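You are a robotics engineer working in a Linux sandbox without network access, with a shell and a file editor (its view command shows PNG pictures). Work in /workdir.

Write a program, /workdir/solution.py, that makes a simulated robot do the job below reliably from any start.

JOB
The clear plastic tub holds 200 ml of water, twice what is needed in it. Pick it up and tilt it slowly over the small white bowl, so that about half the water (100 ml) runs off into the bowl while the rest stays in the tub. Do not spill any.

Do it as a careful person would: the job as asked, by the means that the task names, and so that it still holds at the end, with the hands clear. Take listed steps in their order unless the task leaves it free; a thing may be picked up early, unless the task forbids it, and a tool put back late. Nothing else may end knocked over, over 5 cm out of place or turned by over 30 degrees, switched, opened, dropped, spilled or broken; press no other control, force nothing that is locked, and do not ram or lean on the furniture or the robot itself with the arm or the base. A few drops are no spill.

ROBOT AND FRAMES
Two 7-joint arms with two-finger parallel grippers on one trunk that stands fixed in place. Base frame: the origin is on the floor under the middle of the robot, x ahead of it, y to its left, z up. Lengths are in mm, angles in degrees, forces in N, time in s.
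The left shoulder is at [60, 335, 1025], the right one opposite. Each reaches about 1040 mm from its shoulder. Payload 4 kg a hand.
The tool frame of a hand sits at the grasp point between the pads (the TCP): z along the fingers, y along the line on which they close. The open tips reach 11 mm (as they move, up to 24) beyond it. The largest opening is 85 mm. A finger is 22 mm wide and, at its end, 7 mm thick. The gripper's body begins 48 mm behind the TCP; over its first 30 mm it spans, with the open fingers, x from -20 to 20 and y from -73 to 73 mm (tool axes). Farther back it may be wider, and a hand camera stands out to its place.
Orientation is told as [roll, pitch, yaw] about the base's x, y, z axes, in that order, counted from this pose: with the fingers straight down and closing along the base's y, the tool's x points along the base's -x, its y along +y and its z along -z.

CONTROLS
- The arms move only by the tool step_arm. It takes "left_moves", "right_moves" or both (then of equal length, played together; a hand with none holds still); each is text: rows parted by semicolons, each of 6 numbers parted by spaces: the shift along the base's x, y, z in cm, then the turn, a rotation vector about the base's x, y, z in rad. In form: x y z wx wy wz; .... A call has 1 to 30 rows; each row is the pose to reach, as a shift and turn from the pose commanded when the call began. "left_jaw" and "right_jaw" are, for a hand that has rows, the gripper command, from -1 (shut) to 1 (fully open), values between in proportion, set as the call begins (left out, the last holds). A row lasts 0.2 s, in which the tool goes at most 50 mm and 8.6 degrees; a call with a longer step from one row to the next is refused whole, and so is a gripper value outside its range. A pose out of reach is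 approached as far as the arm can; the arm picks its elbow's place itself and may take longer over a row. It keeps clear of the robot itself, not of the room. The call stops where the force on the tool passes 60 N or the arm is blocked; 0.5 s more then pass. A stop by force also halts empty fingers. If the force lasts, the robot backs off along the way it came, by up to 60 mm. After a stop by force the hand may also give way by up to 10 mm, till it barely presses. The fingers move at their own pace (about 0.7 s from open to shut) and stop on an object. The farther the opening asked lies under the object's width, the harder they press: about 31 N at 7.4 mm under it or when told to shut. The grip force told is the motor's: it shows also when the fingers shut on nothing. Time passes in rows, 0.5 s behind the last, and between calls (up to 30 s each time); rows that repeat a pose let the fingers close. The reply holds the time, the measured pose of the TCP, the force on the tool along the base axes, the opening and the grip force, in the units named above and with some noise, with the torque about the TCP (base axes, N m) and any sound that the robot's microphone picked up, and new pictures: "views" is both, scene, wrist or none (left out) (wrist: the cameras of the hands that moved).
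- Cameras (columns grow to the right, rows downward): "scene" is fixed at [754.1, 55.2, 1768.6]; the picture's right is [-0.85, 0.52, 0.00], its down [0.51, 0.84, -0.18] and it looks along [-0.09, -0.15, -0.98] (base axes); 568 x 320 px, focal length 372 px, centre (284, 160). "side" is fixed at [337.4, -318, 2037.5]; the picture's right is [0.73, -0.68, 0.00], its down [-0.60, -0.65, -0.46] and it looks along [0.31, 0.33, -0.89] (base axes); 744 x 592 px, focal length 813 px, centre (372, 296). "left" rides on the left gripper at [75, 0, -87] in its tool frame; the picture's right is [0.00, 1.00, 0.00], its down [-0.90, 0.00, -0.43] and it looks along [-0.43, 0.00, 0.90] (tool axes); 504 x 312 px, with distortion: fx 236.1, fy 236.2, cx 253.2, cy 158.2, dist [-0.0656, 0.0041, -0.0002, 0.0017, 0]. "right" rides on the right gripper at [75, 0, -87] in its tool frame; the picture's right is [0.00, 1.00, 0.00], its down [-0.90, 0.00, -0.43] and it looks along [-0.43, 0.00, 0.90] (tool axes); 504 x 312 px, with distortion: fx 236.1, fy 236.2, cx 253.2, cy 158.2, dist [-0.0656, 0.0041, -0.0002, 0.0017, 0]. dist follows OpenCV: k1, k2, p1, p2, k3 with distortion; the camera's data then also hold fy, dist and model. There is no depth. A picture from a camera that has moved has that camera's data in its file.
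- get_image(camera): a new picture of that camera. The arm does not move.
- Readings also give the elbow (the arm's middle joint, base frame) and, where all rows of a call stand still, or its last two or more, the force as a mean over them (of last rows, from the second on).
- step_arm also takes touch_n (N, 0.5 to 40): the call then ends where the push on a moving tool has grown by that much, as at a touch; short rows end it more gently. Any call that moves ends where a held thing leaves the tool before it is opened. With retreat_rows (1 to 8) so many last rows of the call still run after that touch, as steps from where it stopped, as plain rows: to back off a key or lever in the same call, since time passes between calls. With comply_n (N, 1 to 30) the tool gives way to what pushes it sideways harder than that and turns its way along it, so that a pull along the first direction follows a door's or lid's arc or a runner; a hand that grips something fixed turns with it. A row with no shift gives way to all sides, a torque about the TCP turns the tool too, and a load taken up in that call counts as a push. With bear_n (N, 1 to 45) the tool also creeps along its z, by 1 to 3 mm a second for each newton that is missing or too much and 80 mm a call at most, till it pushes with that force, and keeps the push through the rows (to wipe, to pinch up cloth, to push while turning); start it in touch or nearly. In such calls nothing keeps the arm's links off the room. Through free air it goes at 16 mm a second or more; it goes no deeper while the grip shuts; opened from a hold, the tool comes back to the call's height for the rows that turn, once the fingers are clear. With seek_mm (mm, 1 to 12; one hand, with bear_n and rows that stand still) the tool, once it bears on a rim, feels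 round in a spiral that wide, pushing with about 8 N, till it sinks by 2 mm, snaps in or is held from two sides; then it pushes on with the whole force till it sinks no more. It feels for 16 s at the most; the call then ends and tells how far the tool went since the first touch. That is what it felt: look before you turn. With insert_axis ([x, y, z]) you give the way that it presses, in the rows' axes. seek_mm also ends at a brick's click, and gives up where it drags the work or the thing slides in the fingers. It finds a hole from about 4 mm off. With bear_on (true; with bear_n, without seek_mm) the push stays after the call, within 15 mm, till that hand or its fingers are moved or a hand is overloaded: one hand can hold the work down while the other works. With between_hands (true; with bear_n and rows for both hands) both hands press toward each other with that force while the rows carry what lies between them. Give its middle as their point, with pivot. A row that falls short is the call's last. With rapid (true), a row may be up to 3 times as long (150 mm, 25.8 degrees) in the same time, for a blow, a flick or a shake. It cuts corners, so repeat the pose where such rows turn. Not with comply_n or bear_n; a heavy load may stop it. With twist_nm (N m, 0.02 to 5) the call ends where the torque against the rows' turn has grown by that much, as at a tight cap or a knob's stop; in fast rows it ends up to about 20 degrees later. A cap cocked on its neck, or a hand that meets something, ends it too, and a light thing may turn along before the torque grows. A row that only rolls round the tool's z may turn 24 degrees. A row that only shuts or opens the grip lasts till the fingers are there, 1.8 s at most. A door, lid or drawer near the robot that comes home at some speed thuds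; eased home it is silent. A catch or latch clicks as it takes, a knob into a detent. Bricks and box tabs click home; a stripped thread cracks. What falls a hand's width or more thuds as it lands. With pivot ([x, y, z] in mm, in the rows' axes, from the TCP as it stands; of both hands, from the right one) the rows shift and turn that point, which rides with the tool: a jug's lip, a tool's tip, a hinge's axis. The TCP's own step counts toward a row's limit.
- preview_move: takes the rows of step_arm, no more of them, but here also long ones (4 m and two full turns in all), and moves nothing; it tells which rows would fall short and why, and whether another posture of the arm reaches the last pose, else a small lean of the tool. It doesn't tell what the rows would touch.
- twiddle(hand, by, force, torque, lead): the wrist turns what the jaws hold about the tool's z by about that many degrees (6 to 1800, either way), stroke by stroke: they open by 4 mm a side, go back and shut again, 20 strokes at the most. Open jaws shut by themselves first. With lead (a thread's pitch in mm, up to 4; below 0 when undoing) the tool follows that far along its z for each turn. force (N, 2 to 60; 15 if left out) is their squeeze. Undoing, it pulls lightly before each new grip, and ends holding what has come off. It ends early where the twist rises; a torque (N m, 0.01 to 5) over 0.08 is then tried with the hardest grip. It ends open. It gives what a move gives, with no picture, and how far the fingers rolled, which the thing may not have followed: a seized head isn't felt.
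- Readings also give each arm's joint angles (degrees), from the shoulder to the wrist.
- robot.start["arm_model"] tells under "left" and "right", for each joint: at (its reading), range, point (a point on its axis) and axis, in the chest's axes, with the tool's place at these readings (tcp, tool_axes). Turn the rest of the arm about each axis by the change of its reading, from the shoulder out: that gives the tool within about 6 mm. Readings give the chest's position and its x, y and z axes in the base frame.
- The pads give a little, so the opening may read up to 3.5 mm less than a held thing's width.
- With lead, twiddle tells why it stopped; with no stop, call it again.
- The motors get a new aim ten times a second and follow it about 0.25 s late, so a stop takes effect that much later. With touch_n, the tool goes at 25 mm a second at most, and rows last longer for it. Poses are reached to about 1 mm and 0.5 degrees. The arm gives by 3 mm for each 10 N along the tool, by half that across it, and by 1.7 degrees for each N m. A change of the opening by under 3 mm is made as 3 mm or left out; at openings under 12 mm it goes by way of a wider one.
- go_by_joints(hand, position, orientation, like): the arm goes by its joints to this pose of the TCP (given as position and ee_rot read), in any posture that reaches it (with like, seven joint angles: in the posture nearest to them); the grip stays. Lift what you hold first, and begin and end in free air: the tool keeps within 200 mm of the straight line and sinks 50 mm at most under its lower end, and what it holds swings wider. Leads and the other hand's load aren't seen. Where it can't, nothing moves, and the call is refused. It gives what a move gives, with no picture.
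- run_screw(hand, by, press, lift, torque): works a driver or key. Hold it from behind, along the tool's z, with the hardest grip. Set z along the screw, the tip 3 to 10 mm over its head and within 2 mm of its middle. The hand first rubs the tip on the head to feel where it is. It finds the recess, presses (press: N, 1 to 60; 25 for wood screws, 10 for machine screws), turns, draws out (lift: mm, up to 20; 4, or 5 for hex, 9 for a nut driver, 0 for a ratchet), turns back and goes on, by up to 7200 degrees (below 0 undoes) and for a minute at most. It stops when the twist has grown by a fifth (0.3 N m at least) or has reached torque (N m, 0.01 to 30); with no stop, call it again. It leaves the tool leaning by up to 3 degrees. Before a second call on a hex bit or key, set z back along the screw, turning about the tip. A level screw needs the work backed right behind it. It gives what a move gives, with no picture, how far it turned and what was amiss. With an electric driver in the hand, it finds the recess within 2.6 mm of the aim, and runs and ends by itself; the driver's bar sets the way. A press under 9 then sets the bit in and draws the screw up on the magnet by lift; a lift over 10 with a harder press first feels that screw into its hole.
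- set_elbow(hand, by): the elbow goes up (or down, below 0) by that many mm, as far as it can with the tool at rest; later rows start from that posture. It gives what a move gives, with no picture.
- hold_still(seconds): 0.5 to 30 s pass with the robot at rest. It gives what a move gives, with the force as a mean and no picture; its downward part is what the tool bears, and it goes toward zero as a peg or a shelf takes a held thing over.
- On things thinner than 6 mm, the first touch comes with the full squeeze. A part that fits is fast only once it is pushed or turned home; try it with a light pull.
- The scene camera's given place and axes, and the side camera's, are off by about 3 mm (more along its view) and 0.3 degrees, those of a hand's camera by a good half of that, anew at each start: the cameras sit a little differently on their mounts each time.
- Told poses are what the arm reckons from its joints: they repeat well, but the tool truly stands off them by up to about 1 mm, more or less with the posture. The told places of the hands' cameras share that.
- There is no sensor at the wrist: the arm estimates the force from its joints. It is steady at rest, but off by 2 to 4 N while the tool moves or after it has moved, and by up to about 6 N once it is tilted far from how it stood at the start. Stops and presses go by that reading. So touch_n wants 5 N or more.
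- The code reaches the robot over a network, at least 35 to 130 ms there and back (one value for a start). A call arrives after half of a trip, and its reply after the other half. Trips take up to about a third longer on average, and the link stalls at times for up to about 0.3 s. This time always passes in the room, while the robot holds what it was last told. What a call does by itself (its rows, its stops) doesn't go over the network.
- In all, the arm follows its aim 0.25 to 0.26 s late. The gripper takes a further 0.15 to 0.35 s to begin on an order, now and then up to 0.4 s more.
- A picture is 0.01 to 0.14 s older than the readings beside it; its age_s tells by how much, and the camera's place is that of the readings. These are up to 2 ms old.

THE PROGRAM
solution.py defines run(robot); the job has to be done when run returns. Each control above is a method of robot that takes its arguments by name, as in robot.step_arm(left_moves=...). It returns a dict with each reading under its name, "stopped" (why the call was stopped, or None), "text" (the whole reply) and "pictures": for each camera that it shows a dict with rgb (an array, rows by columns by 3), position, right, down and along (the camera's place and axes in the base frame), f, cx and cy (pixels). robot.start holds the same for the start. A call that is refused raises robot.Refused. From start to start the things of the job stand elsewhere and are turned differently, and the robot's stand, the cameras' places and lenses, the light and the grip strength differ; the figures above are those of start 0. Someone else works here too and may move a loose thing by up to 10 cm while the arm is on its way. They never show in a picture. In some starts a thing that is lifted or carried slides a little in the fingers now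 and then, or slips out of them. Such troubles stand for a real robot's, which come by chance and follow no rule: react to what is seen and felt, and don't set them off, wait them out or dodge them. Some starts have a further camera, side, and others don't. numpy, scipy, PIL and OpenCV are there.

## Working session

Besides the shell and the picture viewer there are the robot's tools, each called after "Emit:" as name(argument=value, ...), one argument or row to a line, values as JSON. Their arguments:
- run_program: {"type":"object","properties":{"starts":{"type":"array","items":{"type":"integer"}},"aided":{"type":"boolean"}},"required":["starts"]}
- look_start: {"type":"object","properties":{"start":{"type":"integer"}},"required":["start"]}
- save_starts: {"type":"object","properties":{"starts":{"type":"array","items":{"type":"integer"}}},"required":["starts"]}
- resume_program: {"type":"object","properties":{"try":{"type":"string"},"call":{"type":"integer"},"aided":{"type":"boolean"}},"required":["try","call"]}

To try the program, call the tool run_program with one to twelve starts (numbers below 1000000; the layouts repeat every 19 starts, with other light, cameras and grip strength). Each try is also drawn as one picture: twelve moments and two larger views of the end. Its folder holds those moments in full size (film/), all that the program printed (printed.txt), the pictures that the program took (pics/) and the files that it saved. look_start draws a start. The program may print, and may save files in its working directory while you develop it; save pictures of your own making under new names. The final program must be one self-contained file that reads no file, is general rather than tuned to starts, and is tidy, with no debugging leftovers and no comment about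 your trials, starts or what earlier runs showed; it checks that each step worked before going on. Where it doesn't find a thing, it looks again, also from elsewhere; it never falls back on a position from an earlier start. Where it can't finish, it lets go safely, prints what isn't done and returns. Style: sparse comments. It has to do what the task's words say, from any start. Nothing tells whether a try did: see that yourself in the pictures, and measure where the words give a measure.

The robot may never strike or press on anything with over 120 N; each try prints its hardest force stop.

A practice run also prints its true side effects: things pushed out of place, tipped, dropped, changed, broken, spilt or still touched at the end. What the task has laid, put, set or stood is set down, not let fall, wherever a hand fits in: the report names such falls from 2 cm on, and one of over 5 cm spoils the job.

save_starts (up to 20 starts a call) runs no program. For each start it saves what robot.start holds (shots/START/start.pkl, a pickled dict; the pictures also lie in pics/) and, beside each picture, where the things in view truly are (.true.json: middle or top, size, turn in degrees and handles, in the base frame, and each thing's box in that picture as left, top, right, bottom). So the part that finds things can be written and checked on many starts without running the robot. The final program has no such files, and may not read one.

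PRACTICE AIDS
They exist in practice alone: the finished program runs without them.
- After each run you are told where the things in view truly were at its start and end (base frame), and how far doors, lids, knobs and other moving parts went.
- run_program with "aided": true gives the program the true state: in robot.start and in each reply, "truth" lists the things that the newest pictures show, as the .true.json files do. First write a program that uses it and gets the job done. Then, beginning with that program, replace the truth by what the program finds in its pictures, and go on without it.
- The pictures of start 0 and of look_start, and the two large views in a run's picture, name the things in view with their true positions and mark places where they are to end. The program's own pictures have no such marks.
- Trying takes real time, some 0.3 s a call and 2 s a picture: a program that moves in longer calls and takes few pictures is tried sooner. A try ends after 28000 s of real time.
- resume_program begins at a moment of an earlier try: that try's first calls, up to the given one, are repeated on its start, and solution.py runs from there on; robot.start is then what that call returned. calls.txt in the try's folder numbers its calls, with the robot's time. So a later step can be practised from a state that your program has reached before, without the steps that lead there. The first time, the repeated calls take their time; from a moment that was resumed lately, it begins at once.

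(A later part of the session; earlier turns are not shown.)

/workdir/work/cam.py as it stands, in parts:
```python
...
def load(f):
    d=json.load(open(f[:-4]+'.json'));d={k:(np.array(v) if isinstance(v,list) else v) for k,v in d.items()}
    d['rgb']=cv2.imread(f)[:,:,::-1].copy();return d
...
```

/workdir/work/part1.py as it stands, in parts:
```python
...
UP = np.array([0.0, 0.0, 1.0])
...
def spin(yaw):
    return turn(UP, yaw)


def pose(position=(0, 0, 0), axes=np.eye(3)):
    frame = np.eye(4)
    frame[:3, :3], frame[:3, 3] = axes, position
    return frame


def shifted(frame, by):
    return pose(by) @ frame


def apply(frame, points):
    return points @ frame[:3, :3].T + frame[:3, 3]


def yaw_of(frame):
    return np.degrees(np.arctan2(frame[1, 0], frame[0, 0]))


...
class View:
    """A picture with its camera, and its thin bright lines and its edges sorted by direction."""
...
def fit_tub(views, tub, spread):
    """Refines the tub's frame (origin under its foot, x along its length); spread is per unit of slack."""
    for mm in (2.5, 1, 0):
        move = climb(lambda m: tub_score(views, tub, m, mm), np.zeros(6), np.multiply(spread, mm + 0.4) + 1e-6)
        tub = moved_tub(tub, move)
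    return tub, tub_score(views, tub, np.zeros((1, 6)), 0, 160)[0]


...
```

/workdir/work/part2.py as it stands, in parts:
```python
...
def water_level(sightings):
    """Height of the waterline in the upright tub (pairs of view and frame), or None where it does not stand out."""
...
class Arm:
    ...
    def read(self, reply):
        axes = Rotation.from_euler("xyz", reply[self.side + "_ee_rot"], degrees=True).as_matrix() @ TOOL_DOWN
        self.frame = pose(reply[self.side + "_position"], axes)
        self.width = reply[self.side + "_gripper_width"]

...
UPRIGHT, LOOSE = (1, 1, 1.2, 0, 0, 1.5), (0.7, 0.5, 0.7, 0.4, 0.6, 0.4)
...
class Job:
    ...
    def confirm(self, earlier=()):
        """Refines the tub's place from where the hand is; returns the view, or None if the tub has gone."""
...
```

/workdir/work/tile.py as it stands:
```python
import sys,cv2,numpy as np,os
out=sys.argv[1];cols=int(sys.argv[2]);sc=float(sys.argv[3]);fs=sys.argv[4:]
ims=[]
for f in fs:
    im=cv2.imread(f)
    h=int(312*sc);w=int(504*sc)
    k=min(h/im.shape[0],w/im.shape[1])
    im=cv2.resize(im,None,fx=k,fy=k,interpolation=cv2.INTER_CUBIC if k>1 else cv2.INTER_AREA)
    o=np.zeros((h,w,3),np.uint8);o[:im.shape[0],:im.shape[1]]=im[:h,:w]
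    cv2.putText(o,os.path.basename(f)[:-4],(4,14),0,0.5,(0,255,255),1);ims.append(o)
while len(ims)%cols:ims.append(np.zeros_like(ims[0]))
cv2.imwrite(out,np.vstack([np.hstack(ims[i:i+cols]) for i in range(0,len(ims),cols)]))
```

Emit:
run_program(
  starts=[11,0,6,9,17,8],
  aided=true,
)

```text
start 11: the program ran to its end; ended at 114 s after 59 calls; force stops 0; side effects: none; picture: runs/009_start11/film.png
truly, at the start (base frame, mm): food tub middle [912.0, 154.0, 867.0], turned 172.0 degrees; small bowl middle [885.0, -71.0, 821.0], turned -129.0 degrees
truly, at the end (base frame, mm): food tub middle [912.0, 153.0, 867.0], turned 171.0 degrees; small bowl middle [885.0, -71.0, 821.0], turned -129.0 degrees; cup peg middle [992.0, 148.0, 886.0], turned -90.0 degrees; vacuum flask middle [1073.0, 159.0, 967.0], turned 153.0 degrees; flask cap middle [1080.0, 103.0, 849.0], turned -90.0 degrees; right burner knob middle [804.0, 311.0, 625.0], turned to 0.0 degrees (shut 0.0, open 150.0); dish rack middle [1120.0, 32.0, 903.0], turned -90.0 degrees; heater spout middle [1170.0, -267.0, 940.0], turned to 0.0 degrees (shut 0.0, open 16.0); deep plate middle [1111.0, -45.0, 941.0], turned -86.0 degrees; drip tray spout middle [1102.0, -160.0, 805.0], turned to -0.0 degrees (shut -30.0, open 30.0); top sink drawer middle [964.0, 30.0, 666.0], slid to 0.0 (shut 0.0, open 340.0); drip tray middle [1110.0, 30.0, 817.0], turned -90.0 degrees
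truly, parts that move: heater spout turns from 0 (shut) to 16 (open) degrees: 0 at the start, 0 to 0 on the way, 0 at the end; drip tray spout turns from -30 (shut) to 30 (open) degrees: -0 at the start, -0 to -0 on the way, -0 at the end; top sink drawer slides from 0 (shut) to 340 (open) mm: 0 at the start, 0 to 0 on the way, 0 at the end; right burner knob turns from 0 (shut) to 150 (open) degrees: 0 at the start, 0 to 0 on the way, 0 at the end; spray trigger turns from 0 (shut) to 24 (open) degrees: -0 at the start, -0 to -0 on the way, -0 at the end
72.0 t0
 13.0 search_bowl: [883.1 -74.  839.6] 0.67
 19.5 search_tub: [914.2 153.1 865.6] y-8.4 t0.0 0.54 TRUE [912.0, 154.0, 867.0] y172.0 t0
 23.3 confirm: [914.4 152.6 867.6] y-8.7 t0.0 sc0.42 TRUE [912.0, 154.0, 867.0] y172.0 t0
 25.9 confirm: [915.  152.4 867.8] y-8.7 t0.0 sc0.33 TRUE [912.0, 154.0, 867.0] y172.0 t0
 25.9 water_level: 51.0 199
 29.5 confirm: [913.5 152.4 868.2] y-8.7 t0.0 sc0.45 TRUE [912.0, 154.0, 867.0] y172.0 t0
 32.3 grip: (0, 57.6)
 34.9 hold: [913.3 151.8 898. ] y-8.7 t0.3 sc0.44 in [-8.8  1.4 70.4] [-0.  -0.1  0. ] w57.6 ml199 TRUE [912.0, 153.0, 897.0] y171.0 t0
 34.9 search_bowl: [883.  -74.1 839.6] 0.67
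 34.9 pouring_yaw: -25
 40.8 hold: [855.4  59.2 898.1] y-25.1 t0.2 sc0.41 in [-8.8  1.2 70.1] [-0.3 -0.   0.1] w57.6 ml199 TRUE [854.0, 61.0, 897.0] y155.0 t0
 40.8 search_bowl: [883.  -74.  839.6] 0.67
 46.5 hold: [857.   33.9 908.8] y-21.2 t29.2 sc0.35 in [-8.9  1.  70.2] [ 0.2 -0.1 -0.2] w57.6 ml199 TRUE [856.0, 36.0, 909.0] y158.0 t29
 46.5 search_bowl: [883.  -74.  839.6] 0.67
 51.9 hold: [858.5  16.4 898.1] y-12.1 t59.0 sc0.36 in [-8.9  0.7 70.4] [-0.3 -0.1  0.6] w57.6 ml199 TRUE [857.0, 18.0, 899.0] y168.0 t59
 51.9 search_bowl: [883.1 -74.1 839.6] 0.68
 61.8 hold: [857.7  13.7 889.5] y-6.9 t68.8 sc0.33 in [-8.6  1.1 70.2] [-0.9 -0.   0.3] w57.6 ml170 TRUE [857.0, 15.0, 891.0] y174.0 t69
 61.8 search_bowl: [883.1 -74.1 839.6] 0.65
 66.1 hold: [859.2  12.6 890.2] y-4.7 t73.0 sc0.33 in [-9.1  1.2 70.2] [-1.   0.2  0.1] w57.6 ml116 TRUE [858.0, 14.0, 892.0] y176.0 t73
 66.1 search_bowl: [883.1 -74.2 839.6] 0.64
 72.7 hold: [858.6  12.3 890. ] y-4.0 t74.2 sc0.33 in [-9.2  1.3 70.2] [-1.2  0.1  0.1] w57.6 ml102 TRUE [857.0, 14.0, 892.0] y177.0 t75
 81.3 hold: [854.5  59.9 898.4] y-24.0 t0.3 sc0.41 in [-9.2  1.1 70. ] [-0.5 -0.1  0. ] w57.6 ml102 TRUE [853.0, 62.0, 897.0] y156.0 t0
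 81.3 search_bowl: [883.  -74.1 839.6] 0.67
 81.3 free_place: [0. 0. 0.]
 86.0 hold: [913.  152.  899.2] y-8.6 t0.2 sc0.43 in [-8.5  1.2 69.9] [ 0.  -0.2  0. ] w57.6 ml102 TRUE [912.0, 153.0, 898.0] y171.0 t0
 93.6 grip: (85, 85.2)
 98.1 search_bowl: [883.  -74.1 839.6] 0.67
100.9 search_tub: [914.4 152.1 865.6] y-8.8 t0.0 0.53 TRUE [912.0, 153.0, 867.0] y171.0 t0
104.4 confirm: [914.5 152.3 867.5] y-9.0 t0.0 sc0.42 TRUE [912.0, 153.0, 867.0] y171.0 t0
107.0 confirm: [914.6 152.3 867.7] y-8.6 t0.0 sc0.34 TRUE [912.0, 153.0, 867.0] y171.0 t0
107.0 water_level: 26.25 97
109.2 grip: (85, 85.2)
Done. About 102 ml were poured and 97 ml are in the tub.

start 0: the program ran to its end; ended at 169 s after 88 calls; force stops 0; side effects: none; picture: runs/009_start0/film.png
truly, at the start (base frame, mm): food tub middle [861.0, 96.0, 867.0], turned -121.0 degrees; small bowl middle [809.0, -137.0, 821.0], turned -180.0 degrees
truly, at the end (base frame, mm): food tub middle [858.0, 95.0, 867.0], turned -152.0 degrees; small bowl middle [809.0, -137.0, 821.0], turned -180.0 degrees; cup peg middle [942.0, 98.0, 886.0], turned -90.0 degrees; vacuum flask middle [1023.0, 109.0, 967.0], turned 153.0 degrees; flask cap middle [1030.0, 53.0, 849.0], turned -90.0 degrees; deep plate middle [1061.0, -95.0, 941.0], turned -86.0 degrees; dish rack middle [1070.0, -18.0, 903.0], turned -90.0 degrees; deep plate middle [1100.0, -94.0, 943.0], turned -87.0 degrees; drip tray middle [1060.0, -20.0, 817.0], turned -90.0 degrees; top sink drawer middle [914.0, -20.0, 666.0], slid to 0.0 (shut 0.0, open 340.0)
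truly, parts that move: top sink drawer slides from 0 (shut) to 340 (open) mm: 0 at the start, 0 to 0 on the way, 0 at the end; right burner knob turns from 0 (shut) to 150 (open) degrees: 0 at the start, 0 to 0 on the way, 0 at the end; drip tray spout turns from -30 (shut) to 30 (open) degrees: -0 at the start, -0 to -0 on the way, -0 at the end; water temperature dial turns from -55 (shut) to 55 (open) degrees: -15 at the start, -15 to -15 on the way, -15 at the end; spray trigger turns from 0 (shut) to 24 (open) degrees: -0 at the start, -0 to -0 on the way, -0 at the end; middle sink drawer slides from 0 (shut) to 340 (open) mm: 0 at the start, 0 to 0 on the way, 0 at the end; heater spout turns from 0 (shut) to 16 (open) degrees: 0 at the start, 0 to 0 on the way, 0 at the end
807.9 -139.2  837.6] 0.63
 72.5 search_tub: [860.6  94.3 863.6] y28.0 t0.0 0.56 TRUE [860.0, 94.0, 867.0] y-152.0 t0
 76.9 confirm: [860.7  94.6 865.4] y28.0 t0.0 sc0.46 TRUE [860.0, 94.0, 867.0] y-152.0 t0
 79.5 confirm: [860.8  95.1 865.7] y28.2 t0.0 sc0.42 TRUE [860.0, 94.0, 867.0] y-152.0 t0
 79.5 water_level: 51.5 201
 82.8 confirm: [860.4  94.9 866. ] y28.0 t0.0 sc0.50 TRUE [860.0, 94.0, 867.0] y-152.0 t0
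 85.2 grip: (0, 57.6)
 87.6 hold: [860.   95.  895.9] y28.5 t0.3 sc0.49 in [-9.3 -0.6 70.2] [ 0.3 -0.2 -0.1] w57.6 ml201 TRUE [859.0, 94.0, 897.0] y-151.0 t0
 87.6 search_bowl: [ 807.9 -139.2  837.6] 0.63
 87.6 pouring_yaw: -25
 94.1 hold: [777.8  -4.2 889.9] y-25.0 t0.5 sc0.42 in [-8.   0.4 76. ] [-0.  -0.5 -0.5] w58.1 ml201 TRUE [777.0, -4.0, 891.0] y155.0 t0
 94.1 search_bowl: [ 807.8 -139.2  837.6] 0.62
 99.9 hold: [782.1 -31.5 906.6] y-22.2 t28.9 sc0.39 in [-8.4 -0.3 76. ] [-0.  -0.3 -0.2] w58.1 ml201 TRUE [781.0, -32.0, 908.0] y158.0 t29
 99.9 search_bowl: [ 807.9 -139.3  837.6] 0.63
105.0 hold: [783.6 -49.7 895.6] y-11.6 t58.7 sc0.37 in [-8.5 -0.4 76.4] [ 0.3 -0.2 -0.1] w58.1 ml201 TRUE [782.0, -51.0, 896.0] y168.0 t59
105.0 search_bowl: [ 807.8 -139.2  837.6] 0.62
114.8 hold: [783.1 -51.9 888.3] y-6.9 t68.7 sc0.36 in [-8.5 -0.2 76.1] [-0.2 -0.2 -0.3] w58.1 ml171 TRUE [782.0, -53.0, 889.0] y173.0 t69
114.8 search_bowl: [ 807.8 -139.5  837.6] 0.59
118.9 hold: [783.1 -52.6 887.8] y-4.7 t73.0 sc0.37 in [-8.6 -0.4 76. ] [-0.2 -0.2 -0.1] w58.1 ml117 TRUE [782.0, -54.0, 888.0] y175.0 t73
118.9 search_bowl: [ 807.9 -139.4  837.6] 0.60
125.4 hold: [784.2 -52.7 888.7] y-3.7 t74.7 sc0.36 in [-8.5 -0.3 76. ] [-0.2 -0.2 -0.1] w58.1 ml97 TRUE [783.0, -54.0, 889.0] y176.0 t75
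133.7 hold: [779.5  -5.5 895.5] y-24.7 t0.6 sc0.41 in [-8.3  0.3 76.2] [-0.  -0.4 -0.5] w58.1 ml97 TRUE [779.0, -5.0, 897.0] y155.0 t0
133.7 search_bowl: [ 807.9 -139.3  837.6] 0.62
133.7 free_place: [0. 0. 0.]
140.4 hold: [859.4  95.4 896.2] y27.7 t0.4 sc0.51 in [-8.4 -0.9 76.5] [-0.3 -0.3  0.1] w58.1 ml97 TRUE [859.0, 94.0, 898.0] y-152.0 t0
147.3 grip: (85, 85.2)
151.7 search_bowl: [ 807.8 -139.4  837.6] 0.62
155.2 search_tub: [859.2  95.7 863.6] y28.1 t0.0 0.56 TRUE [858.0, 95.0, 867.0] y-152.0 t0
159.8 confirm: [859.4  96.2 865.4] y27.6 t0.0 sc0.46 TRUE [858.0, 95.0, 867.0] y-152.0 t0
162.5 confirm: [858.9  96.1 866.4] y27.6 t0.0 sc0.43 TRUE [858.0, 95.0, 867.0] y-152.0 t0
162.5 water_level: 26.75 99
164.6 grip: (85, 85.2)
Done. About 102 ml were poured and 99 ml are in the tub.

start 6: the program ran to its end; ended at 214 s after 122 calls; force stops 0; side effects: none; picture: runs/009_start6/film.png
truly, at the start (base frame, mm): food tub middle [872.0, 68.0, 867.0], turned 83.0 degrees; small bowl middle [942.0, -93.0, 821.0], turned -5.0 degrees
truly, at the end (base frame, mm): food tub middle [872.0, 66.0, 871.0], turned 27.0 degrees; small bowl middle [942.0, -93.0, 821.0], turned -5.0 degrees; heater spout middle [1220.0, -267.0, 940.0], turned to 0.0 degrees (shut 0.0, open 16.0); hot water lever middle [1232.0, -202.0, 1171.0], turned to 0.0 degrees (shut 0.0, open 80.0); deep plate middle [1161.0, -45.0, 941.0], turned -86.0 degrees
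truly, parts that move: heater spout turns from 0 (shut) to 16 (open) degrees: 0 at the start, 0 to 0 on the way, 0 at the end; hot water lever turns from 0 (shut) to 80 (open) degrees: 0 at the start, 0 to 0 on the way, 0 at the end; top sink drawer slides from 0 (shut) to 340 (open) mm: 0 at the start, 0 to 0 on the way, 0 at the end; drip tray spout turns from -30 (shut) to 30 (open) degrees: -0 at the start, -0 to -0 on the way, -0 at the end; water temperature dial turns from -55 (shut) to 55 (open) degrees: -15 at the start, -15 to -15 on the way, -15 at the end; right burner knob turns from 0 (shut) to 150 (open) degrees: 0 at the start, 0 to 0 on the way, 0 at the end
.0 t6
 60.9 confirm: GONE TRUE [872.0, 66.0, 871.0] y27.0 t6
 62.8 grip: (85, 84.9)
 67.2 search_bowl: [937.2 -93.4 842.9] 0.67
 70.5 search_tub: [875.1  65.7 868.9] y28.1 t0.0 0.41 TRUE [872.0, 66.0, 871.0] y27.0 t6
 74.5 confirm: GONE TRUE [872.0, 66.0, 871.0] y27.0 t6
 76.3 grip: (85, 84.9)
 80.6 search_bowl: [937.1 -93.3 842.9] 0.67
 83.8 search_tub: [875.9  65.7 868.9] y28.5 t0.0 0.42 TRUE [872.0, 66.0, 871.0] y27.0 t6
 87.7 confirm: GONE TRUE [872.0, 66.0, 871.0] y27.0 t6
 89.5 grip: (85, 84.9)
 93.8 search_bowl: [937.1 -93.3 842.9] 0.67
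 97.1 search_tub: [876.2  65.8 868.9] y28.4 t0.0 0.41 TRUE [872.0, 66.0, 871.0] y27.0 t6
101.0 confirm: GONE TRUE [872.0, 66.0, 871.0] y27.0 t6
102.8 grip: (85, 84.9)
107.1 search_bowl: [937.2 -93.2 842.9] 0.67
110.4 search_tub: [876.5  65.4 868.9] y28.5 t0.0 0.44 TRUE [872.0, 66.0, 871.0] y27.0 t6
114.3 confirm: GONE TRUE [872.0, 66.0, 871.0] y27.0 t6
116.1 grip: (85, 84.9)
120.4 search_bowl: [937.1 -93.3 842.9] 0.67
123.6 search_tub: [875.8  65.4 868.9] y29.1 t0.0 0.42 TRUE [872.0, 66.0, 871.0] y27.0 t6
127.5 confirm: GONE TRUE [872.0, 66.0, 871.0] y27.0 t6
129.3 grip: (85, 84.9)
133.6 search_bowl: [937.1 -93.3 842.9] 0.67
136.8 search_tub: [875.4  65.5 868.9] y28.2 t0.0 0.41 TRUE [872.0, 66.0, 871.0] y27.0 t6
140.7 confirm: GONE TRUE [872.0, 66.0, 871.0] y27.0 t6
142.5 grip: (85, 84.9)
146.8 search_bowl: [937.2 -93.2 842.9] 0.67
149.9 search_tub: [875.8  65.6 868.9] y28.3 t0.0 0.42 TRUE [872.0, 66.0, 871.0] y27.0 t6
153.8 confirm: GONE TRUE [872.0, 66.0, 871.0] y27.0 t6
155.7 grip: (85, 84.9)
160.2 search_bowl: [937.1 -93.3 842.9] 0.67
163.4 search_tub: [876.3  65.7 868.9] y28.6 t0.0 0.41 TRUE [872.0, 66.0, 871.0] y27.0 t6
167.4 confirm: GONE TRUE [872.0, 66.0, 871.0] y27.0 t6
169.2 grip: (85, 84.9)
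173.5 search_bowl: [937.1 -93.3 842.9] 0.67
176.7 search_tub: [876.6  65.2 868.9] y28.5 t0.0 0.42 TRUE [872.0, 66.0, 871.0] y27.0 t6
180.8 confirm: GONE TRUE [872.0, 66.0, 871.0] y27.0 t6
182.6 grip: (85, 84.9)
186.9 search_bowl: [937.1 -93.3 842.9] 0.67
190.1 search_tub: [876.3  65.6 868.9] y28.9 t0.0 0.44 TRUE [872.0, 66.0, 871.0] y27.0 t6
194.1 confirm: GONE TRUE [872.0, 66.0, 871.0] y27.0 t6
195.9 grip: (85, 84.9)
200.2 search_bowl: [937.  -93.3 842.9] 0.67
203.5 search_tub: [876.2  65.1 868.9] y28.7 t0.0 0.43 TRUE [872.0, 66.0, 871.0] y27.0 t6
207.4 confirm: GONE TRUE [872.0, 66.0, 871.0] y27.0 t6
209.2 grip: (85, 84.9)
Not done: too many attempts came to nothing. About 0 ml were poured and 200 ml are in the tub.

start 9: the program ran to its end; ended at 137 s after 71 calls; force stops 0; side effects: none; picture: runs/009_start9/film.png
truly, at the start (base frame, mm): food tub middle [920.0, 141.0, 867.0], turned -108.0 degrees; small bowl middle [867.0, -78.0, 821.0], turned 122.0 degrees
truly, at the end (base frame, mm): food tub middle [915.0, 140.0, 867.0], turned -146.0 degrees; small bowl middle [867.0, -78.0, 821.0], turned 122.0 degrees; cup peg middle [992.0, 148.0, 886.0], turned -90.0 degrees; vacuum flask middle [1073.0, 160.0, 967.0], turned 153.0 degrees; deep plate middle [1111.0, -45.0, 941.0], turned -86.0 degrees; flask cap middle [1080.0, 103.0, 849.0], turned -90.0 degrees; dish rack middle [1120.0, 32.0, 903.0], turned -90.0 degrees; deep plate middle [1150.0, -44.0, 943.0], turned -87.0 degrees; drip tray middle [1110.0, 31.0, 817.0], turned -90.0 degrees; top sink drawer middle [964.0, 30.0, 666.0], slid to 0.0 (shut 0.0, open 340.0); drip tray spout middle [1102.0, -159.0, 805.0], turned to -0.0 degrees (shut -30.0, open 30.0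); heater spout middle [1170.0, -267.0, 940.0], turned to 0.0 degrees (shut 0.0, open 16.0)
truly, parts that move: heater spout turns from 0 (shut) to 16 (open) degrees: 0 at the start, 0 to 0 on the way, 0 at the end; top sink drawer slides from 0 (shut) to 340 (open) mm: 0 at the start, 0 to 0 on the way, 0 at the end; right burner knob turns from 0 (shut) to 150 (open) degrees: 0 at the start, 0 to 0 on the way, 0 at the end; drip tray spout turns from -30 (shut) to 30 (open) degrees: -0 at the start, -0 to -0 on the way, -0 at the end; middle sink drawer slides from 0 (shut) to 340 (open) mm: 0 at the start, 0 to 0 on the way, 0 at the end
 38.2 search_bowl: [866.2 -79.8 841.8] 0.64
 41.1 search_tub: [914.  136.6 867.8] y32.5 t0.0 0.37 TRUE [915.0, 139.0, 867.0] y-147.0 t0
 45.3 confirm: [919.1 137.7 862.5] y33.2 t0.0 sc0.41 TRUE [915.0, 139.0, 867.0] y-147.0 t0
 47.8 confirm: [919.1 138.8 863.7] y33.8 t0.0 sc0.38 TRUE [915.0, 139.0, 867.0] y-147.0 t0
 47.8 water_level: 50.75 198
 51.3 confirm: [918.  137.6 864.4] y33.1 t0.0 sc0.48 TRUE [915.0, 139.0, 867.0] y-147.0 t0
 53.9 grip: (0, 57.6)
 56.2 hold: [919.7 135.9 894.4] y33.3 t0.2 sc0.46 in [-9.1  2.2 69.9] [-0.5 -0.2  0. ] w57.6 ml198 TRUE [917.0, 137.0, 897.0] y-147.0 t0
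 56.2 search_bowl: [866.2 -79.6 841.8] 0.65
 56.2 pouring_yaw: -25
 63.2 hold: [838.1  53.8 894.4] y-24.9 t0.3 sc0.36 in [-9.3  2.5 69.8] [-0.5 -0.3 -0.3] w57.6 ml198 TRUE [838.0, 57.0, 897.0] y155.0 t0
 63.2 search_bowl: [866.3 -79.8 841.8] 0.65
 68.6 hold: [839.6  28.4 904.4] y-21.8 t29.1 sc0.33 in [-9.4  2.2 69.4] [-0.4 -0.3 -0.1] w57.6 ml198 TRUE [839.0, 30.0, 908.0] y158.0 t29
 68.6 search_bowl: [866.3 -79.7 841.8] 0.64
 73.8 hold: [841.8   9.5 894.7] y-11.9 t58.2 sc0.32 in [-9.1  2.5 69.1] [-0.8 -0.2 -0.4] w57.6 ml198 TRUE [842.0, 9.0, 898.0] y168.0 t59
 73.8 search_bowl: [866.3 -79.7 841.8] 0.64
 83.3 hold: [842.1   9.4 890.7] y-6.1 t70.5 sc0.33 in [-9.4  1.2 69.7] [ 0.1 -0.2  0.5] w57.6 ml149 TRUE [842.0, 8.0, 893.0] y174.0 t70
 83.3 search_bowl: [866.1 -80.2 841.8] 0.62
 87.3 hold: [841.8   6.1 891.2] y-4.4 t72.7 sc0.33 in [-10.    1.8  70. ] [ 0.  -0.2 -0.1] w57.6 ml121 TRUE [841.0, 4.0, 894.0] y175.0 t73
 87.3 search_bowl: [866.2 -80.2 841.8] 0.61
 93.6 hold: [841.6   6.  893.2] y-4.4 t74.1 sc0.32 in [-9.4  1.8 69.6] [-1.1 -0.3  0.1] w57.6 ml102 TRUE [842.0, 4.0, 896.0] y176.0 t74
102.0 hold: [837.5  53.2 895.8] y-24.4 t0.2 sc0.36 in [-9.3  2.4 69.4] [-0.6 -0.2 -0.1] w57.6 ml102 TRUE [837.0, 56.0, 898.0] y156.0 t0
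102.0 search_bowl: [866.  -80.  841.8] 0.64
102.0 free_place: [0. 0. 0.]
108.8 hold: [917.2 138.8 893.7] y34.1 t0.5 sc0.49 in [-9.2  2.1 69.8] [-0.4 -0.2  0. ] w57.6 ml102 TRUE [915.0, 140.0, 896.0] y-146.0 t1
116.2 grip: (85, 85.1)
120.5 search_bowl: [866.  -80.  841.8] 0.64
124.0 search_tub: [913.3 138.5 867.8] y33.4 t0.0 0.37 TRUE [915.0, 140.0, 867.0] y-146.0 t0
128.0 confirm: [919.  139.2 862.8] y34.0 t0.0 sc0.39 TRUE [915.0, 140.0, 867.0] y-146.0 t0
130.6 confirm: [918.6 140.1 863.9] y34.4 t0.0 sc0.41 TRUE [915.0, 140.0, 867.0] y-146.0 t0
130.6 water_level: 26.75 99
132.6 grip: (85, 85.1)
Done. About 99 ml were poured and 99 ml are in the tub.

start 17: the program ran to its end; ended at 139 s after 71 calls; force stops 0; side effects: none; picture: runs/009_start17/film.png
truly, at the start (base frame, mm): food tub middle [910.0, 124.0, 867.0], turned 58.0 degrees; small bowl middle [884.0, -45.0, 821.0], turned -176.0 degrees
truly, at the end (base frame, mm): food tub middle [908.0, 124.0, 867.0], turned 29.0 degrees; small bowl middle [884.0, -45.0, 821.0], turned -176.0 degrees; cup peg middle [992.0, 148.0, 886.0], turned -90.0 degrees; vacuum flask middle [1073.0, 159.0, 967.0], turned 153.0 degrees; deep plate middle [1111.0, -45.0, 941.0], turned -86.0 degrees; flask cap middle [1080.0, 103.0, 849.0], turned -90.0 degrees; dish rack middle [1120.0, 32.0, 903.0], turned -90.0 degrees; deep plate middle [1150.0, -44.0, 943.0], turned -87.0 degrees; drip tray middle [1110.0, 30.0, 817.0], turned -90.0 degrees; top sink drawer middle [964.0, 30.0, 666.0], slid to 0.0 (shut 0.0, open 340.0); heater spout middle [1170.0, -267.0, 940.0], turned to 0.0 degrees (shut 0.0, open 16.0); drip tray spout middle [1102.0, -160.0, 805.0], turned to -0.0 degrees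 (shut -30.0, open 30.0); hot water lever middle [1182.0, -202.0, 1171.0], turned to 0.0 degrees (shut 0.0, open 80.0)
truly, parts that move: heater spout turns from 0 (shut) to 16 (open) degrees: 0 at the start, 0 to 0 on the way, 0 at the end; drip tray spout turns from -30 (shut) to 30 (open) degrees: -0 at the start, -0 to -0 on the way, -0 at the end; hot water lever turns from 0 (shut) to 80 (open) degrees: 0 at the start, 0 to 0 on the way, 0 at the end; top sink drawer slides from 0 (shut) to 340 (open) mm: 0 at the start, 0 to 0 on the way, 0 at the end; right burner knob turns from 0 (shut) to 150 (open) degrees: 0 at the start, 0 to 0 on the way, 0 at the end; water temperature dial turns from -55 (shut) to 55 (open) degrees: -15 at the start, -15 to -15 on the way, -15 at the end; middle sink drawer slides from 0 (shut) to 340 (open) mm: 0 at the start, 0 to 0 on the way, 0 at the end

 38.9 search_bowl: [881.9 -46.8 841.1] 0.67
 42.0 search_tub: [907.8 120.9 867.1] y28.9 t0.0 0.49 TRUE [908.0, 122.0, 867.0] y29.0 t0
 46.2 confirm: [910.4 121.4 864.7] y29.0 t0.0 sc0.41 TRUE [908.0, 122.0, 867.0] y29.0 t0
 48.8 confirm: [909.6 121.6 865.7] y28.6 t0.0 sc0.41 TRUE [908.0, 122.0, 867.0] y29.0 t0
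 48.8 water_level: 51.5 201
 52.2 confirm: [909.3 121.7 865.9] y29.2 t0.0 sc0.49 TRUE [908.0, 122.0, 867.0] y29.0 t0
 54.8 grip: (0, 57.7)
 57.3 hold: [910.1 120.3 895.9] y28.1 t0.4 sc0.47 in [-10.    1.2  69.6] [-0.7 -0.3 -0.2] w57.7 ml201 TRUE [908.0, 121.0, 897.0] y29.0 t0
 57.3 search_bowl: [882.  -46.8 841.1] 0.67
 57.3 pouring_yaw: -25
 64.2 hold: [854.   87.4 896.2] y-24.8 t0.2 sc0.36 in [-10.1   0.6  69.4] [-0.3 -0.3 -0.3] w57.7 ml201 TRUE [853.0, 89.0, 898.0] y-25.0 t0
 64.2 search_bowl: [882.  -46.9 841.1] 0.67
 69.5 hold: [856.4  62.  906.3] y-21.3 t28.9 sc0.31 in [-10.5   0.4  69.7] [ 0.1 -0.1 -0.3] w57.7 ml201 TRUE [855.0, 62.0, 908.0] y-22.0 t29
 69.5 search_bowl: [882.  -46.8 841.1] 0.67
 74.7 hold: [856.1  41.7 896.1] y-12.0 t58.6 sc0.31 in [-9.4  0.4 69.4] [-0.9 -0.5 -0.4] w57.7 ml201 TRUE [856.0, 41.0, 897.0] y-12.0 t59
 74.7 search_bowl: [882.  -46.8 841.1] 0.67
 84.4 hold: [858.6  42.7 890.7] y-6.1 t70.2 sc0.31 in [-10.5  -0.7  69.8] [ 1.1 -0.3  0.3] w57.7 ml155 TRUE [857.0, 40.0, 891.0] y-6.0 t70
 84.4 search_bowl: [882.  -47.1 841.1] 0.64
 89.1 hold: [857.4  39.5 891.1] y-5.1 t72.8 sc0.34 in [-10.2   0.1  70. ] [-0.2 -0.2  0.4] w57.7 ml116 TRUE [856.0, 37.0, 892.0] y-5.0 t73
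 89.1 search_bowl: [882.  -47.1 841.1] 0.64
 95.5 hold: [858.   39.7 892.6] y-3.2 t74.7 sc0.30 in [-10.3  -1.1  69.8] [ 1.7 -0.2  0.7] w57.7 ml99 TRUE [856.0, 37.0, 892.0] y-4.0 t74
104.5 hold: [852.9  84.7 897.5] y-26.8 t1.7 sc0.36 in [-10.5   1.2  70.5] [-0.4 -0.1 -0.6] w57.7 ml99 TRUE [852.0, 86.0, 899.0] y-26.0 t1
104.5 search_bowl: [881.9 -47.  841.1] 0.67
104.5 free_place: [0. 0. 0.]
111.2 hold: [909.5 121.9 896.2] y28.5 t0.3 sc0.46 in [-9.4  1.8 69.3] [-0.5 -0.3 -0.1] w57.7 ml99 TRUE [908.0, 122.0, 898.0] y29.0 t1
117.7 grip: (85, 84.7)
122.0 search_bowl: [881.8 -47.  841.1] 0.67
125.4 search_tub: [907.6 123.2 867.1] y28.4 t0.0 0.51 TRUE [908.0, 124.0, 867.0] y29.0 t0
129.6 confirm: [910.3 123.5 865.1] y28.8 t0.0 sc0.43 TRUE [908.0, 124.0, 867.0] y29.0 t0
132.2 confirm: [910.1 123.8 865.3] y28.7 t0.0 sc0.43 TRUE [908.0, 124.0, 867.0] y29.0 t0
132.2 water_level: 28.25 106
134.2 grip: (85, 84.7)
Done. About 96 ml were poured and 106 ml are in the tub.

start 8: the program ran to its end; ended at 157 s after 80 calls; force stops 0; side effects: none; picture: runs/009_start8/film.png
truly, at the start (base frame, mm): food tub middle [908.0, 158.0, 867.0], turned 38.0 degrees; small bowl middle [918.0, -38.0, 821.0], turned -108.0 degrees
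truly, at the end (base frame, mm): food tub middle [911.0, 160.0, 867.0], turned 38.0 degrees; small bowl middle [918.0, -38.0, 821.0], turned -108.0 degrees; cup peg middle [1042.0, 198.0, 886.0], turned -90.0 degrees; vacuum flask middle [1123.0, 209.0, 967.0], turned 153.0 degrees; deep plate middle [1161.0, 5.0, 941.0], turned -86.0 degrees; flask cap middle [1130.0, 153.0, 849.0], turned -90.0 degrees; dish rack middle [1170.0, 82.0, 903.0], turned -90.0 degrees; deep plate middle [1200.0, 6.0, 943.0], turned -87.0 degrees; top sink drawer middle [1014.0, 80.0, 666.0], slid to 0.0 (shut 0.0, open 340.0); drip tray middle [1160.0, 80.0, 817.0], turned -90.0 degrees; heater spout middle [1220.0, -217.0, 940.0], turned to 0.0 degrees (shut 0.0, open 16.0)
truly, parts that move: heater spout turns from 0 (shut) to 16 (open) degrees: 0 at the start, 0 to 0 on the way, 0 at the end; top sink drawer slides from 0 (shut) to 340 (open) mm: 0 at the start, 0 to 0 on the way, 0 at the end; right burner knob turns from 0 (shut) to 150 (open) degrees: 0 at the start, 0 to 0 on the way, 0 at the end; drip tray spout turns from -30 (shut) to 30 (open) degrees: -0 at the start, -0 to -0 on the way, -0 at the end; middle sink drawer slides from 0 (shut) to 340 (open) mm: 0 at the start, 0 to 0 on the way, 0 at the end; water temperature dial turns from -55 (shut) to 55 (open) degrees: -15 at the start, -15 to -15 on the way, -15 at the end
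. ] y38.1 t0.0 sc0.51 TRUE [911.0, 159.0, 867.0] y38.0 t0
 57.1 confirm: [911.4 159.2 865.9] y38.3 t0.0 sc0.50 TRUE [911.0, 159.0, 867.0] y38.0 t0
 57.1 water_level: 52.0 204
 60.6 confirm: [911.5 159.4 865.9] y38.3 t0.0 sc0.58 TRUE [911.0, 159.0, 867.0] y38.0 t0
 63.2 grip: (0, 57.7)
 65.9 hold: [912.1 159.2 895.4] y38.0 t0.3 sc0.53 in [-10.4   0.   70.6] [-0.1  0.2  0.4] w57.7 ml204 TRUE [911.0, 159.0, 897.0] y38.0 t0
 65.9 search_bowl: [917.5 -39.1 841. ] 0.70
 65.9 pouring_yaw: -25
 73.6 hold: [885.7  96.3 889.2] y-24.6 t2.2 sc0.40 in [-7.7  0.5 76.8] [-0.  -1.8 -0.2] w58.0 ml204 TRUE [885.0, 97.0, 891.0] y-25.0 t2
 73.6 search_bowl: [917.5 -39.2 841. ] 0.70
 79.6 hold: [891.7  69.8 905.5] y-22.2 t29.1 sc0.39 in [-7.9  0.  76.9] [-0.  -1.6  0. ] w58.0 ml204 TRUE [891.0, 70.0, 908.0] y-22.0 t29
 79.6 search_bowl: [917.5 -39.1 841. ] 0.70
 84.9 hold: [892.8  49.8 896.6] y-11.9 t58.2 sc0.39 in [-7.5  0.1 77. ] [-0.2 -1.6  0.1] w58.0 ml204 TRUE [892.0, 49.0, 899.0] y-12.0 t58
 84.9 search_bowl: [917.5 -39.  841. ] 0.70
 94.7 hold: [893.3  50.2 890.9] y-6.2 t69.5 sc0.37 in [-8.  -0.4 77.5] [ 0.7 -1.7  0.2] w58.0 ml162 TRUE [892.0, 49.0, 892.0] y-6.0 t69
 94.7 search_bowl: [917.4 -39.3 841. ] 0.67
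 98.8 hold: [893.3  47.8 890.9] y-4.5 t72.9 sc0.36 in [-8.1 -0.4 77.3] [ 0.9 -1.7  0.3] w58.0 ml118 TRUE [892.0, 47.0, 892.0] y-5.0 t73
 98.8 search_bowl: [917.3 -39.3 841. ] 0.66
105.4 hold: [892.8  47.  891.3] y-4.5 t73.6 sc0.37 in [-8.  -0.3 77.6] [ 0.7 -1.6  0.2] w58.0 ml109 TRUE [892.0, 46.0, 893.0] y-5.0 t73
105.4 search_bowl: [917.3 -39.3 841. ] 0.66
111.0 hold: [892.8  46.9 891.6] y-3.5 t74.3 sc0.38 in [-8.1 -0.  77.6] [ 0.6 -1.7  0.1] w58.0 ml101 TRUE [892.0, 46.0, 893.0] y-4.0 t74
119.7 hold: [890.7  92.4 901.1] y-25.8 t4.7 sc0.38 in [-9.9  0.6 73.8] [-0.4  3.  -0.8] w57.7 ml101 TRUE [890.0, 94.0, 903.0] y-26.0 t4
119.7 search_bowl: [917.2 -39.3 841. ] 0.70
119.7 free_place: [0. 0. 0.]
127.5 hold: [911.3 159.8 896.4] y38.1 t0.3 sc0.56 in [-9.7  0.6 73.9] [-0.2  2.8 -0.6] w57.7 ml101 TRUE [910.0, 160.0, 898.0] y38.0 t1
134.4 grip: (85, 85.2)
138.8 search_bowl: [917.3 -39.3 841. ] 0.69
142.6 search_tub: [910.2 158.8 867. ] y37.7 t0.0 0.52 TRUE [911.0, 160.0, 867.0] y38.0 t0
147.5 confirm: [912.2 160.5 865.5] y37.9 t0.0 sc0.52 TRUE [911.0, 160.0, 867.0] y38.0 t0
150.1 confirm: [911.8 160.1 865.9] y38.1 t0.0 sc0.52 TRUE [911.0, 160.0, 867.0] y38.0 t0
150.1 water_level: 27.75 104
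152.2 grip: (85, 85.2)
Done. About 100 ml were poured and 104 ml are in the tub.
```

```bash
cd /workdir
head -22 runs/009_start6/printed.txt | cut -c1-150; head -14 runs/009_start0/printed.txt | tail -10 | cut -c1-150;  grep -m12 -n "" runs/009_start8/printed.txt | tail -8 | cut -c1-150; ls runs/009_start6/pics/*.png | head -18 | xargs -n1 basename | tr '\n' ' '
```

```text
  0.0 search_bowl: [935.4 -91.7 857. ] 0.62
 12.5 search_bowl: [938.6 -92.4 842.9] 0.60
 12.5 search_tub: [870.3  67.7 868.9] y82.9 t0.0 0.51 TRUE [872.0, 68.0, 867.0] y83.0 t0
 12.5 search_bowl: [937.1 -93.3 842.9] 0.67
 18.3 search_tub: [870.8  68.4 868.9] y82.6 t0.0 0.53 TRUE [872.0, 68.0, 867.0] y83.0 t0
 18.3 plan_turn: (0, array([-43.7,   6.9, 138.3]), np.int64(-55), array([-0.,  0.,  0.]))
 21.6 confirm: [871.1  68.4 867.1] y82.8 t0.0 sc0.43 TRUE [872.0, 68.0, 867.0] y83.0 t0
 27.1 grip: (0, 5.7)
 36.7 grip: (26, 26.1)
 40.0 search_bowl: [937.1 -93.2 842.9] 0.67
 43.0 search_tub: [875.4  65.5 868.9] y29.2 t0.0 0.39 TRUE [872.0, 66.0, 871.0] y27.0 t6
 47.3 confirm: GONE TRUE [872.0, 66.0, 871.0] y27.0 t6
 49.3 grip: (85, 84.9)
 53.6 search_bowl: [937.1 -93.2 842.9] 0.67
 56.8 search_tub: [875.9  66.2 868.9] y28.5 t0.0 0.42 TRUE [872.0, 66.0, 871.0] y27.0 t6
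 60.9 confirm: GONE TRUE [872.0, 66.0, 871.0] y27.0 t6
 62.8 grip: (85, 84.9)
 67.2 search_bowl: [937.2 -93.4 842.9] 0.67
 70.5 search_tub: [875.1  65.7 868.9] y28.1 t0.0 0.41 TRUE [872.0, 66.0, 871.0] y27.0 t6
 74.5 confirm: GONE TRUE [872.0, 66.0, 871.0] y27.0 t6
 76.3 grip: (85, 84.9)
 80.6 search_bowl: [937.1 -93.3 842.9] 0.67
 20.2 search_tub: [862.   96.2 863.6] y58.7 t0.0 0.45 TRUE [861.0, 96.0, 867.0] y-121.0 t0
 20.2 plan_turn: (0, array([-43.7,   6.9, 138.3]), np.int64(-30), array([-0.,  0.,  0.]))
 23.4 confirm: [861.8  96.  864.7] y58.8 t0.0 sc0.40 TRUE [861.0, 96.0, 867.0] y-121.0 t0
 28.8 grip: (0, 6.0)
 36.7 grip: (26, 25.9)
 40.1 search_bowl: [ 807.9 -139.1  837.6] 0.62
 43.2 search_tub: [859.1  94.4 863.6] y29.0 t0.0 0.56 TRUE [858.0, 94.0, 867.0] y-151.0 t0
 47.5 confirm: [859.   94.5 865.8] y28.4 t0.0 sc0.47 TRUE [858.0, 94.0, 867.0] y-151.0 t0
 50.0 confirm: [858.4  94.6 866.2] y28.3 t0.0 sc0.45 TRUE [858.0, 94.0, 867.0] y-151.0 t0
 50.0 water_level: 51.75 202
5: 19.2 search_tub: [907.6 157.  867. ] y38.3 t0.0 0.52 TRUE [908.0, 158.0, 867.0] y38.0 t0
6: 23.8 confirm: [909.7 158.9 865.2] y38.4 t0.0 sc0.50 TRUE [908.0, 158.0, 867.0] y38.0 t0
7: 26.4 confirm: [909.  157.9 866.2] y38.3 t0.0 sc0.52 TRUE [908.0, 158.0, 867.0] y38.0 t0
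8: 26.4 water_level: 51.75 202
9: 30.6 confirm: [908.4 158.  865.8] y38.2 t0.0 sc0.57 TRUE [908.0, 158.0, 867.0] y38.0 t0
10: 33.2 grip: (0, 57.7)
11: 36.2 hold: [911.5 159.9 870.3] y38.3 t0.1 sc0.63 in [-12.7   0.2  94.9] [0.2 0.6 0.1] w58.9 ml202 TRUE [910.0, 159.0, 872.0] y38.0 t0
12: 41.6 grip: (85, 85.2)
000_left.png 000_right.png 000_scene.png 000_side.png 001_scene.png 002_side.png 006_left.png 007_right.png 008_right.png 011_left.png 013_left.png 024_right.png 026_left.png 029_left.png 034_right.png 036_left.png 039_left.png 044_right.png 
```

```bash
cd /workdir && python3 work/tile.py /tmp/a.png 2 1.3 runs/009_start6/pics/011_left.png runs/009_start6/pics/026_left.png runs/009_start6/pics/029_left.png runs/009_start6/pics/024_right.png; sed -n 12,17p runs/009_start8/printed.txt | cut -c1-150; sed -n 15,20p runs/009_start0/printed.txt | cut -c1-150
```

```text
 41.6 grip: (85, 85.2)
 46.0 search_bowl: [917.5 -39.1 841. ] 0.70
 50.0 search_tub: [910.4 158.3 867. ] y38.3 t0.0 0.52 TRUE [911.0, 159.0, 867.0] y38.0 t0
 54.5 confirm: [912.7 159.8 865. ] y38.1 t0.0 sc0.51 TRUE [911.0, 159.0, 867.0] y38.0 t0
 57.1 confirm: [911.4 159.2 865.9] y38.3 t0.0 sc0.50 TRUE [911.0, 159.0, 867.0] y38.0 t0
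 57.1 water_level: 52.0 204
 53.4 confirm: [858.6  95.  866.1] y28.8 t0.0 sc0.49 TRUE [858.0, 94.0, 867.0] y-151.0 t0
 56.1 grip: (0, 57.6)
 59.1 hold: [860.4  95.6 866.4] y28.0 t0.4 sc0.58 in [-12.7  -0.5 100.5] [-0.2 -0.4 -0.3] w59.3 ml202 TRUE [860.0, 95.0, 867.0] y-152.0 t0
 64.7 grip: (85, 85.2)
 69.1 search_bowl: [ 807.9 -139.2  837.6] 0.63
 72.5 search_tub: [860.6  94.3 863.6] y28.0 t0.0 0.56 TRUE [860.0, 94.0, 867.0] y-152.0 t0
```

View /tmp/a.png

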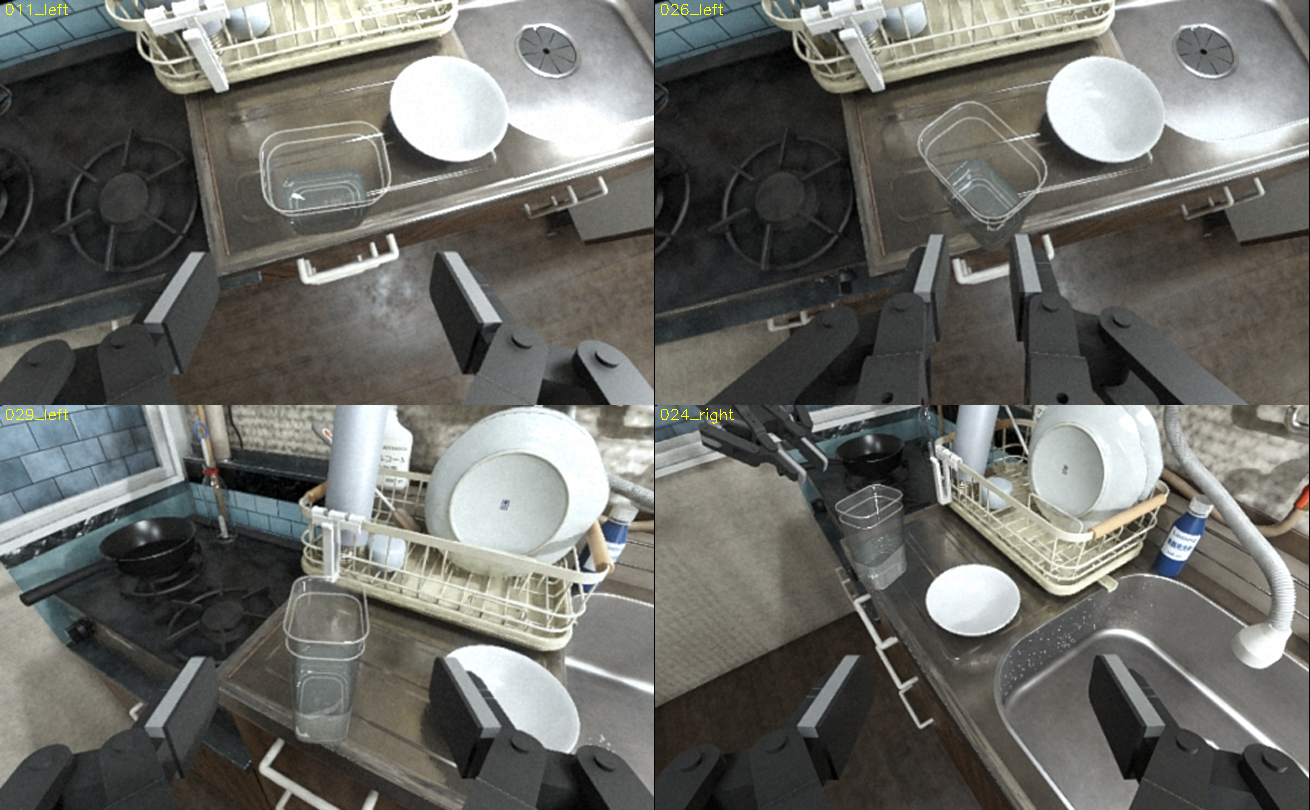

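```bash
cd /workdir
cat > work/t9.py <<'E'
import sys,pickle,time,glob
from multiprocessing import Pool
exec(open('work/part1.py').read()+open('work/part2.py').read())
np.set_printoptions(precision=2,suppress=True,linewidth=200)
LEAN=(1.5,1.5,1.2,1.5,1.5,1.5)
def one(f):
    rng=np.random.default_rng(1); out=[]
    for e in [e for e in pickle.load(open(f,'rb')) if e[0]=='confirm'][:5]:
        v=[View(e[1])]; t=e[2]
        true=fit_tub(v,t,UPRIGHT)[1]; ln,ls=fit_tub(v,t,LEAN)
        fs=[];fl=[]
        for k in range(6):
            a=rng.uniform(0,6.28); g=shifted(t,np.r_[np.cos(a),np.sin(a),0]*rng.uniform(25,90))
            for spread,acc in ((UPRIGHT,fs),(LEAN,fl)):
                u,s=fit_tub(v,g,spread)
                acc.append(s if np.linalg.norm(apply(u,UP*134)-apply(g,UP*134))<10 else 0)
        out.append((e[1]['position'][2]-t[2,3],np.linalg.norm(e[1]['position'][:2]-t[:2,3]),true,ls-true,np.degrees(np.arccos(min(1,ln[2,2]))),max(fs),max(fl)))
    return out
with Pool(4) as p: R=np.array(sum(p.map(one,sorted(glob.glob('runs/00[789]*/log.pkl'))),[]))
print('true min/5%',R[:,2].min(),np.percentile(R[:,2],5),'lean gain max',R[:,3].max(),'lean max',R[:,4].max(),'false upright',np.sort(R[:,5])[-6:],'false lean',np.sort(R[:,6])[-6:], 'ratio',np.sort(R[:,5]/R[:,2])[-4:])
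from work.cam import load
v=[View(load('runs/009_start6/pics/029_left.png'))]
t=pose((875.4,65.5,801.9),spin(29.2))
for sp in (UPRIGHT,LEAN):
    u,s=fit_tub(v,t,sp); print(apply(u,UP*67),yaw_of(u),u[:3,2],s,apply(u,UP*134)-apply(t,UP*134))
E
nproc; time PYTHONPATH=. python3 work/t9.py
```

```text
2Traceback (most recent call last):
  File "/workdir/work/t9.py", line 3, in <module>
    exec(open('work/part1.py').read()+open('work/part2.py').read())
    ~~~~^^^^^^^^^^^^^^^^^^^^^^^^^^^^^^^^^^^^^^^^^^^^^^^^^^^^^^^^^^^
  File "<string>", line 8, in <module>
ModuleNotFoundError: No module named 'cv2'

real	0m0.075s
user	0m0.053s
sys	0m0.014s
```

```bash
cd /workdir && sed -i 's/^from work.cam import load/sys.path.insert(0,"work"); from cam import load/; s/Pool(4)/Pool(2)/' work/t9.py && time OMP_NUM_THREADS=1 python3 work/t9.py
```

```text
true min/5% 0.2985072731971741 0.31476373076438907 lean gain max 0.03651165962219238 lean max 3.8883526039384453 false upright [0.21 0.21 0.21 0.22 0.24 0.26] false lean [0.27 0.27 0.3  0.3  0.31 0.36] ratio [0.56 0.59 0.6  0.65]
[886.1   71.21 858.52] 31.626229448477133 [-0.  0.  1.] 0.27978992 [ 10.7    5.71 -10.38]
[868.84  66.22 870.06] 26.686323457529124 [ 0.11 -0.01  0.99] 0.5333053 [0.56 0.38 0.78]
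real	1m12.442s
user	2m10.011s
sys	0m1.478s
```

```bash
cd /workdir && cat > work/t10.py <<'E'
import sys,pickle,time,glob
exec(open('work/part1.py').read()+open('work/part2.py').read())
for f in sorted(glob.glob('runs/006*/data.pkl')):
    D=pickle.load(open(f,'rb')); row=[]; S=[]
    for k in ('top','pre','near'):
        if k not in D: continue
        t=[t for t in D[k]['truth'] if t['name']=='food tub']
        if not t: continue
        t=t[0]; g=pose((*t['centre'][:2],800),spin(t['yaw'])); v=View(D[k])
        u,s=fit_tub([v],g,UPRIGHT); row.append('%s %.2f'%(k,s))
        if k!='top': S.append((v,u))
    print(f[9:16],row,t['yaw'],water_level(S))
E
python3 work/t10.py
```

```text
Traceback (most recent call last):
  File "/workdir/work/t10.py", line 7, in <module>
    t=[t for t in D[k]['truth'] if t['name']=='food tub']
                                   ~^^^^^^^^
TypeError: string indices must be integers, not 'str'
```

```bash
cd /workdir && sed -i "s/t=\[t for t in D\[k\]\['truth'\] if t\['name'\]=='food tub'\]/t=[D[k]['truth']['food tub']] if 'food tub' in D[k]['truth'] else []/" work/t10.py && python3 work/t10.py
```

```text
start19 ['top 0.49', 'pre 0.37', 'near 0.46'] -121.0 51.25
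start20 ['top 0.55', 'pre 0.21', 'near 0.27'] 173.0 51.25
start21 ['top 0.49', 'pre 0.31', 'near 0.42'] -131.0 51.0
start22 ['top 0.54', 'pre 0.38', 'near 0.44'] 80.0 51.0
start23 ['top 0.56', 'pre 0.29', 'near 0.39'] -180.0 50.75
start24 ['top 0.59', 'pre 0.28', 'near 0.38'] 20.0 51.0
start25 ['top 0.61', 'pre 0.44', 'near 0.53'] 83.0 51.25
start26 ['top 0.59', 'pre 0.24', 'near 0.32'] -31.0 49.5
start27 ['top 0.55', 'pre 0.39', 'near 0.48'] 38.0 51.25
start28 ['top 0.50', 'pre 0.34', 'near 0.43'] -108.0 51.0
start29 ['top 0.55', 'pre 0.28', 'near 0.28'] 96.0 51.75
start30 ['top 0.48', 'pre 0.29', 'near 0.33'] 172.0 51.0
```

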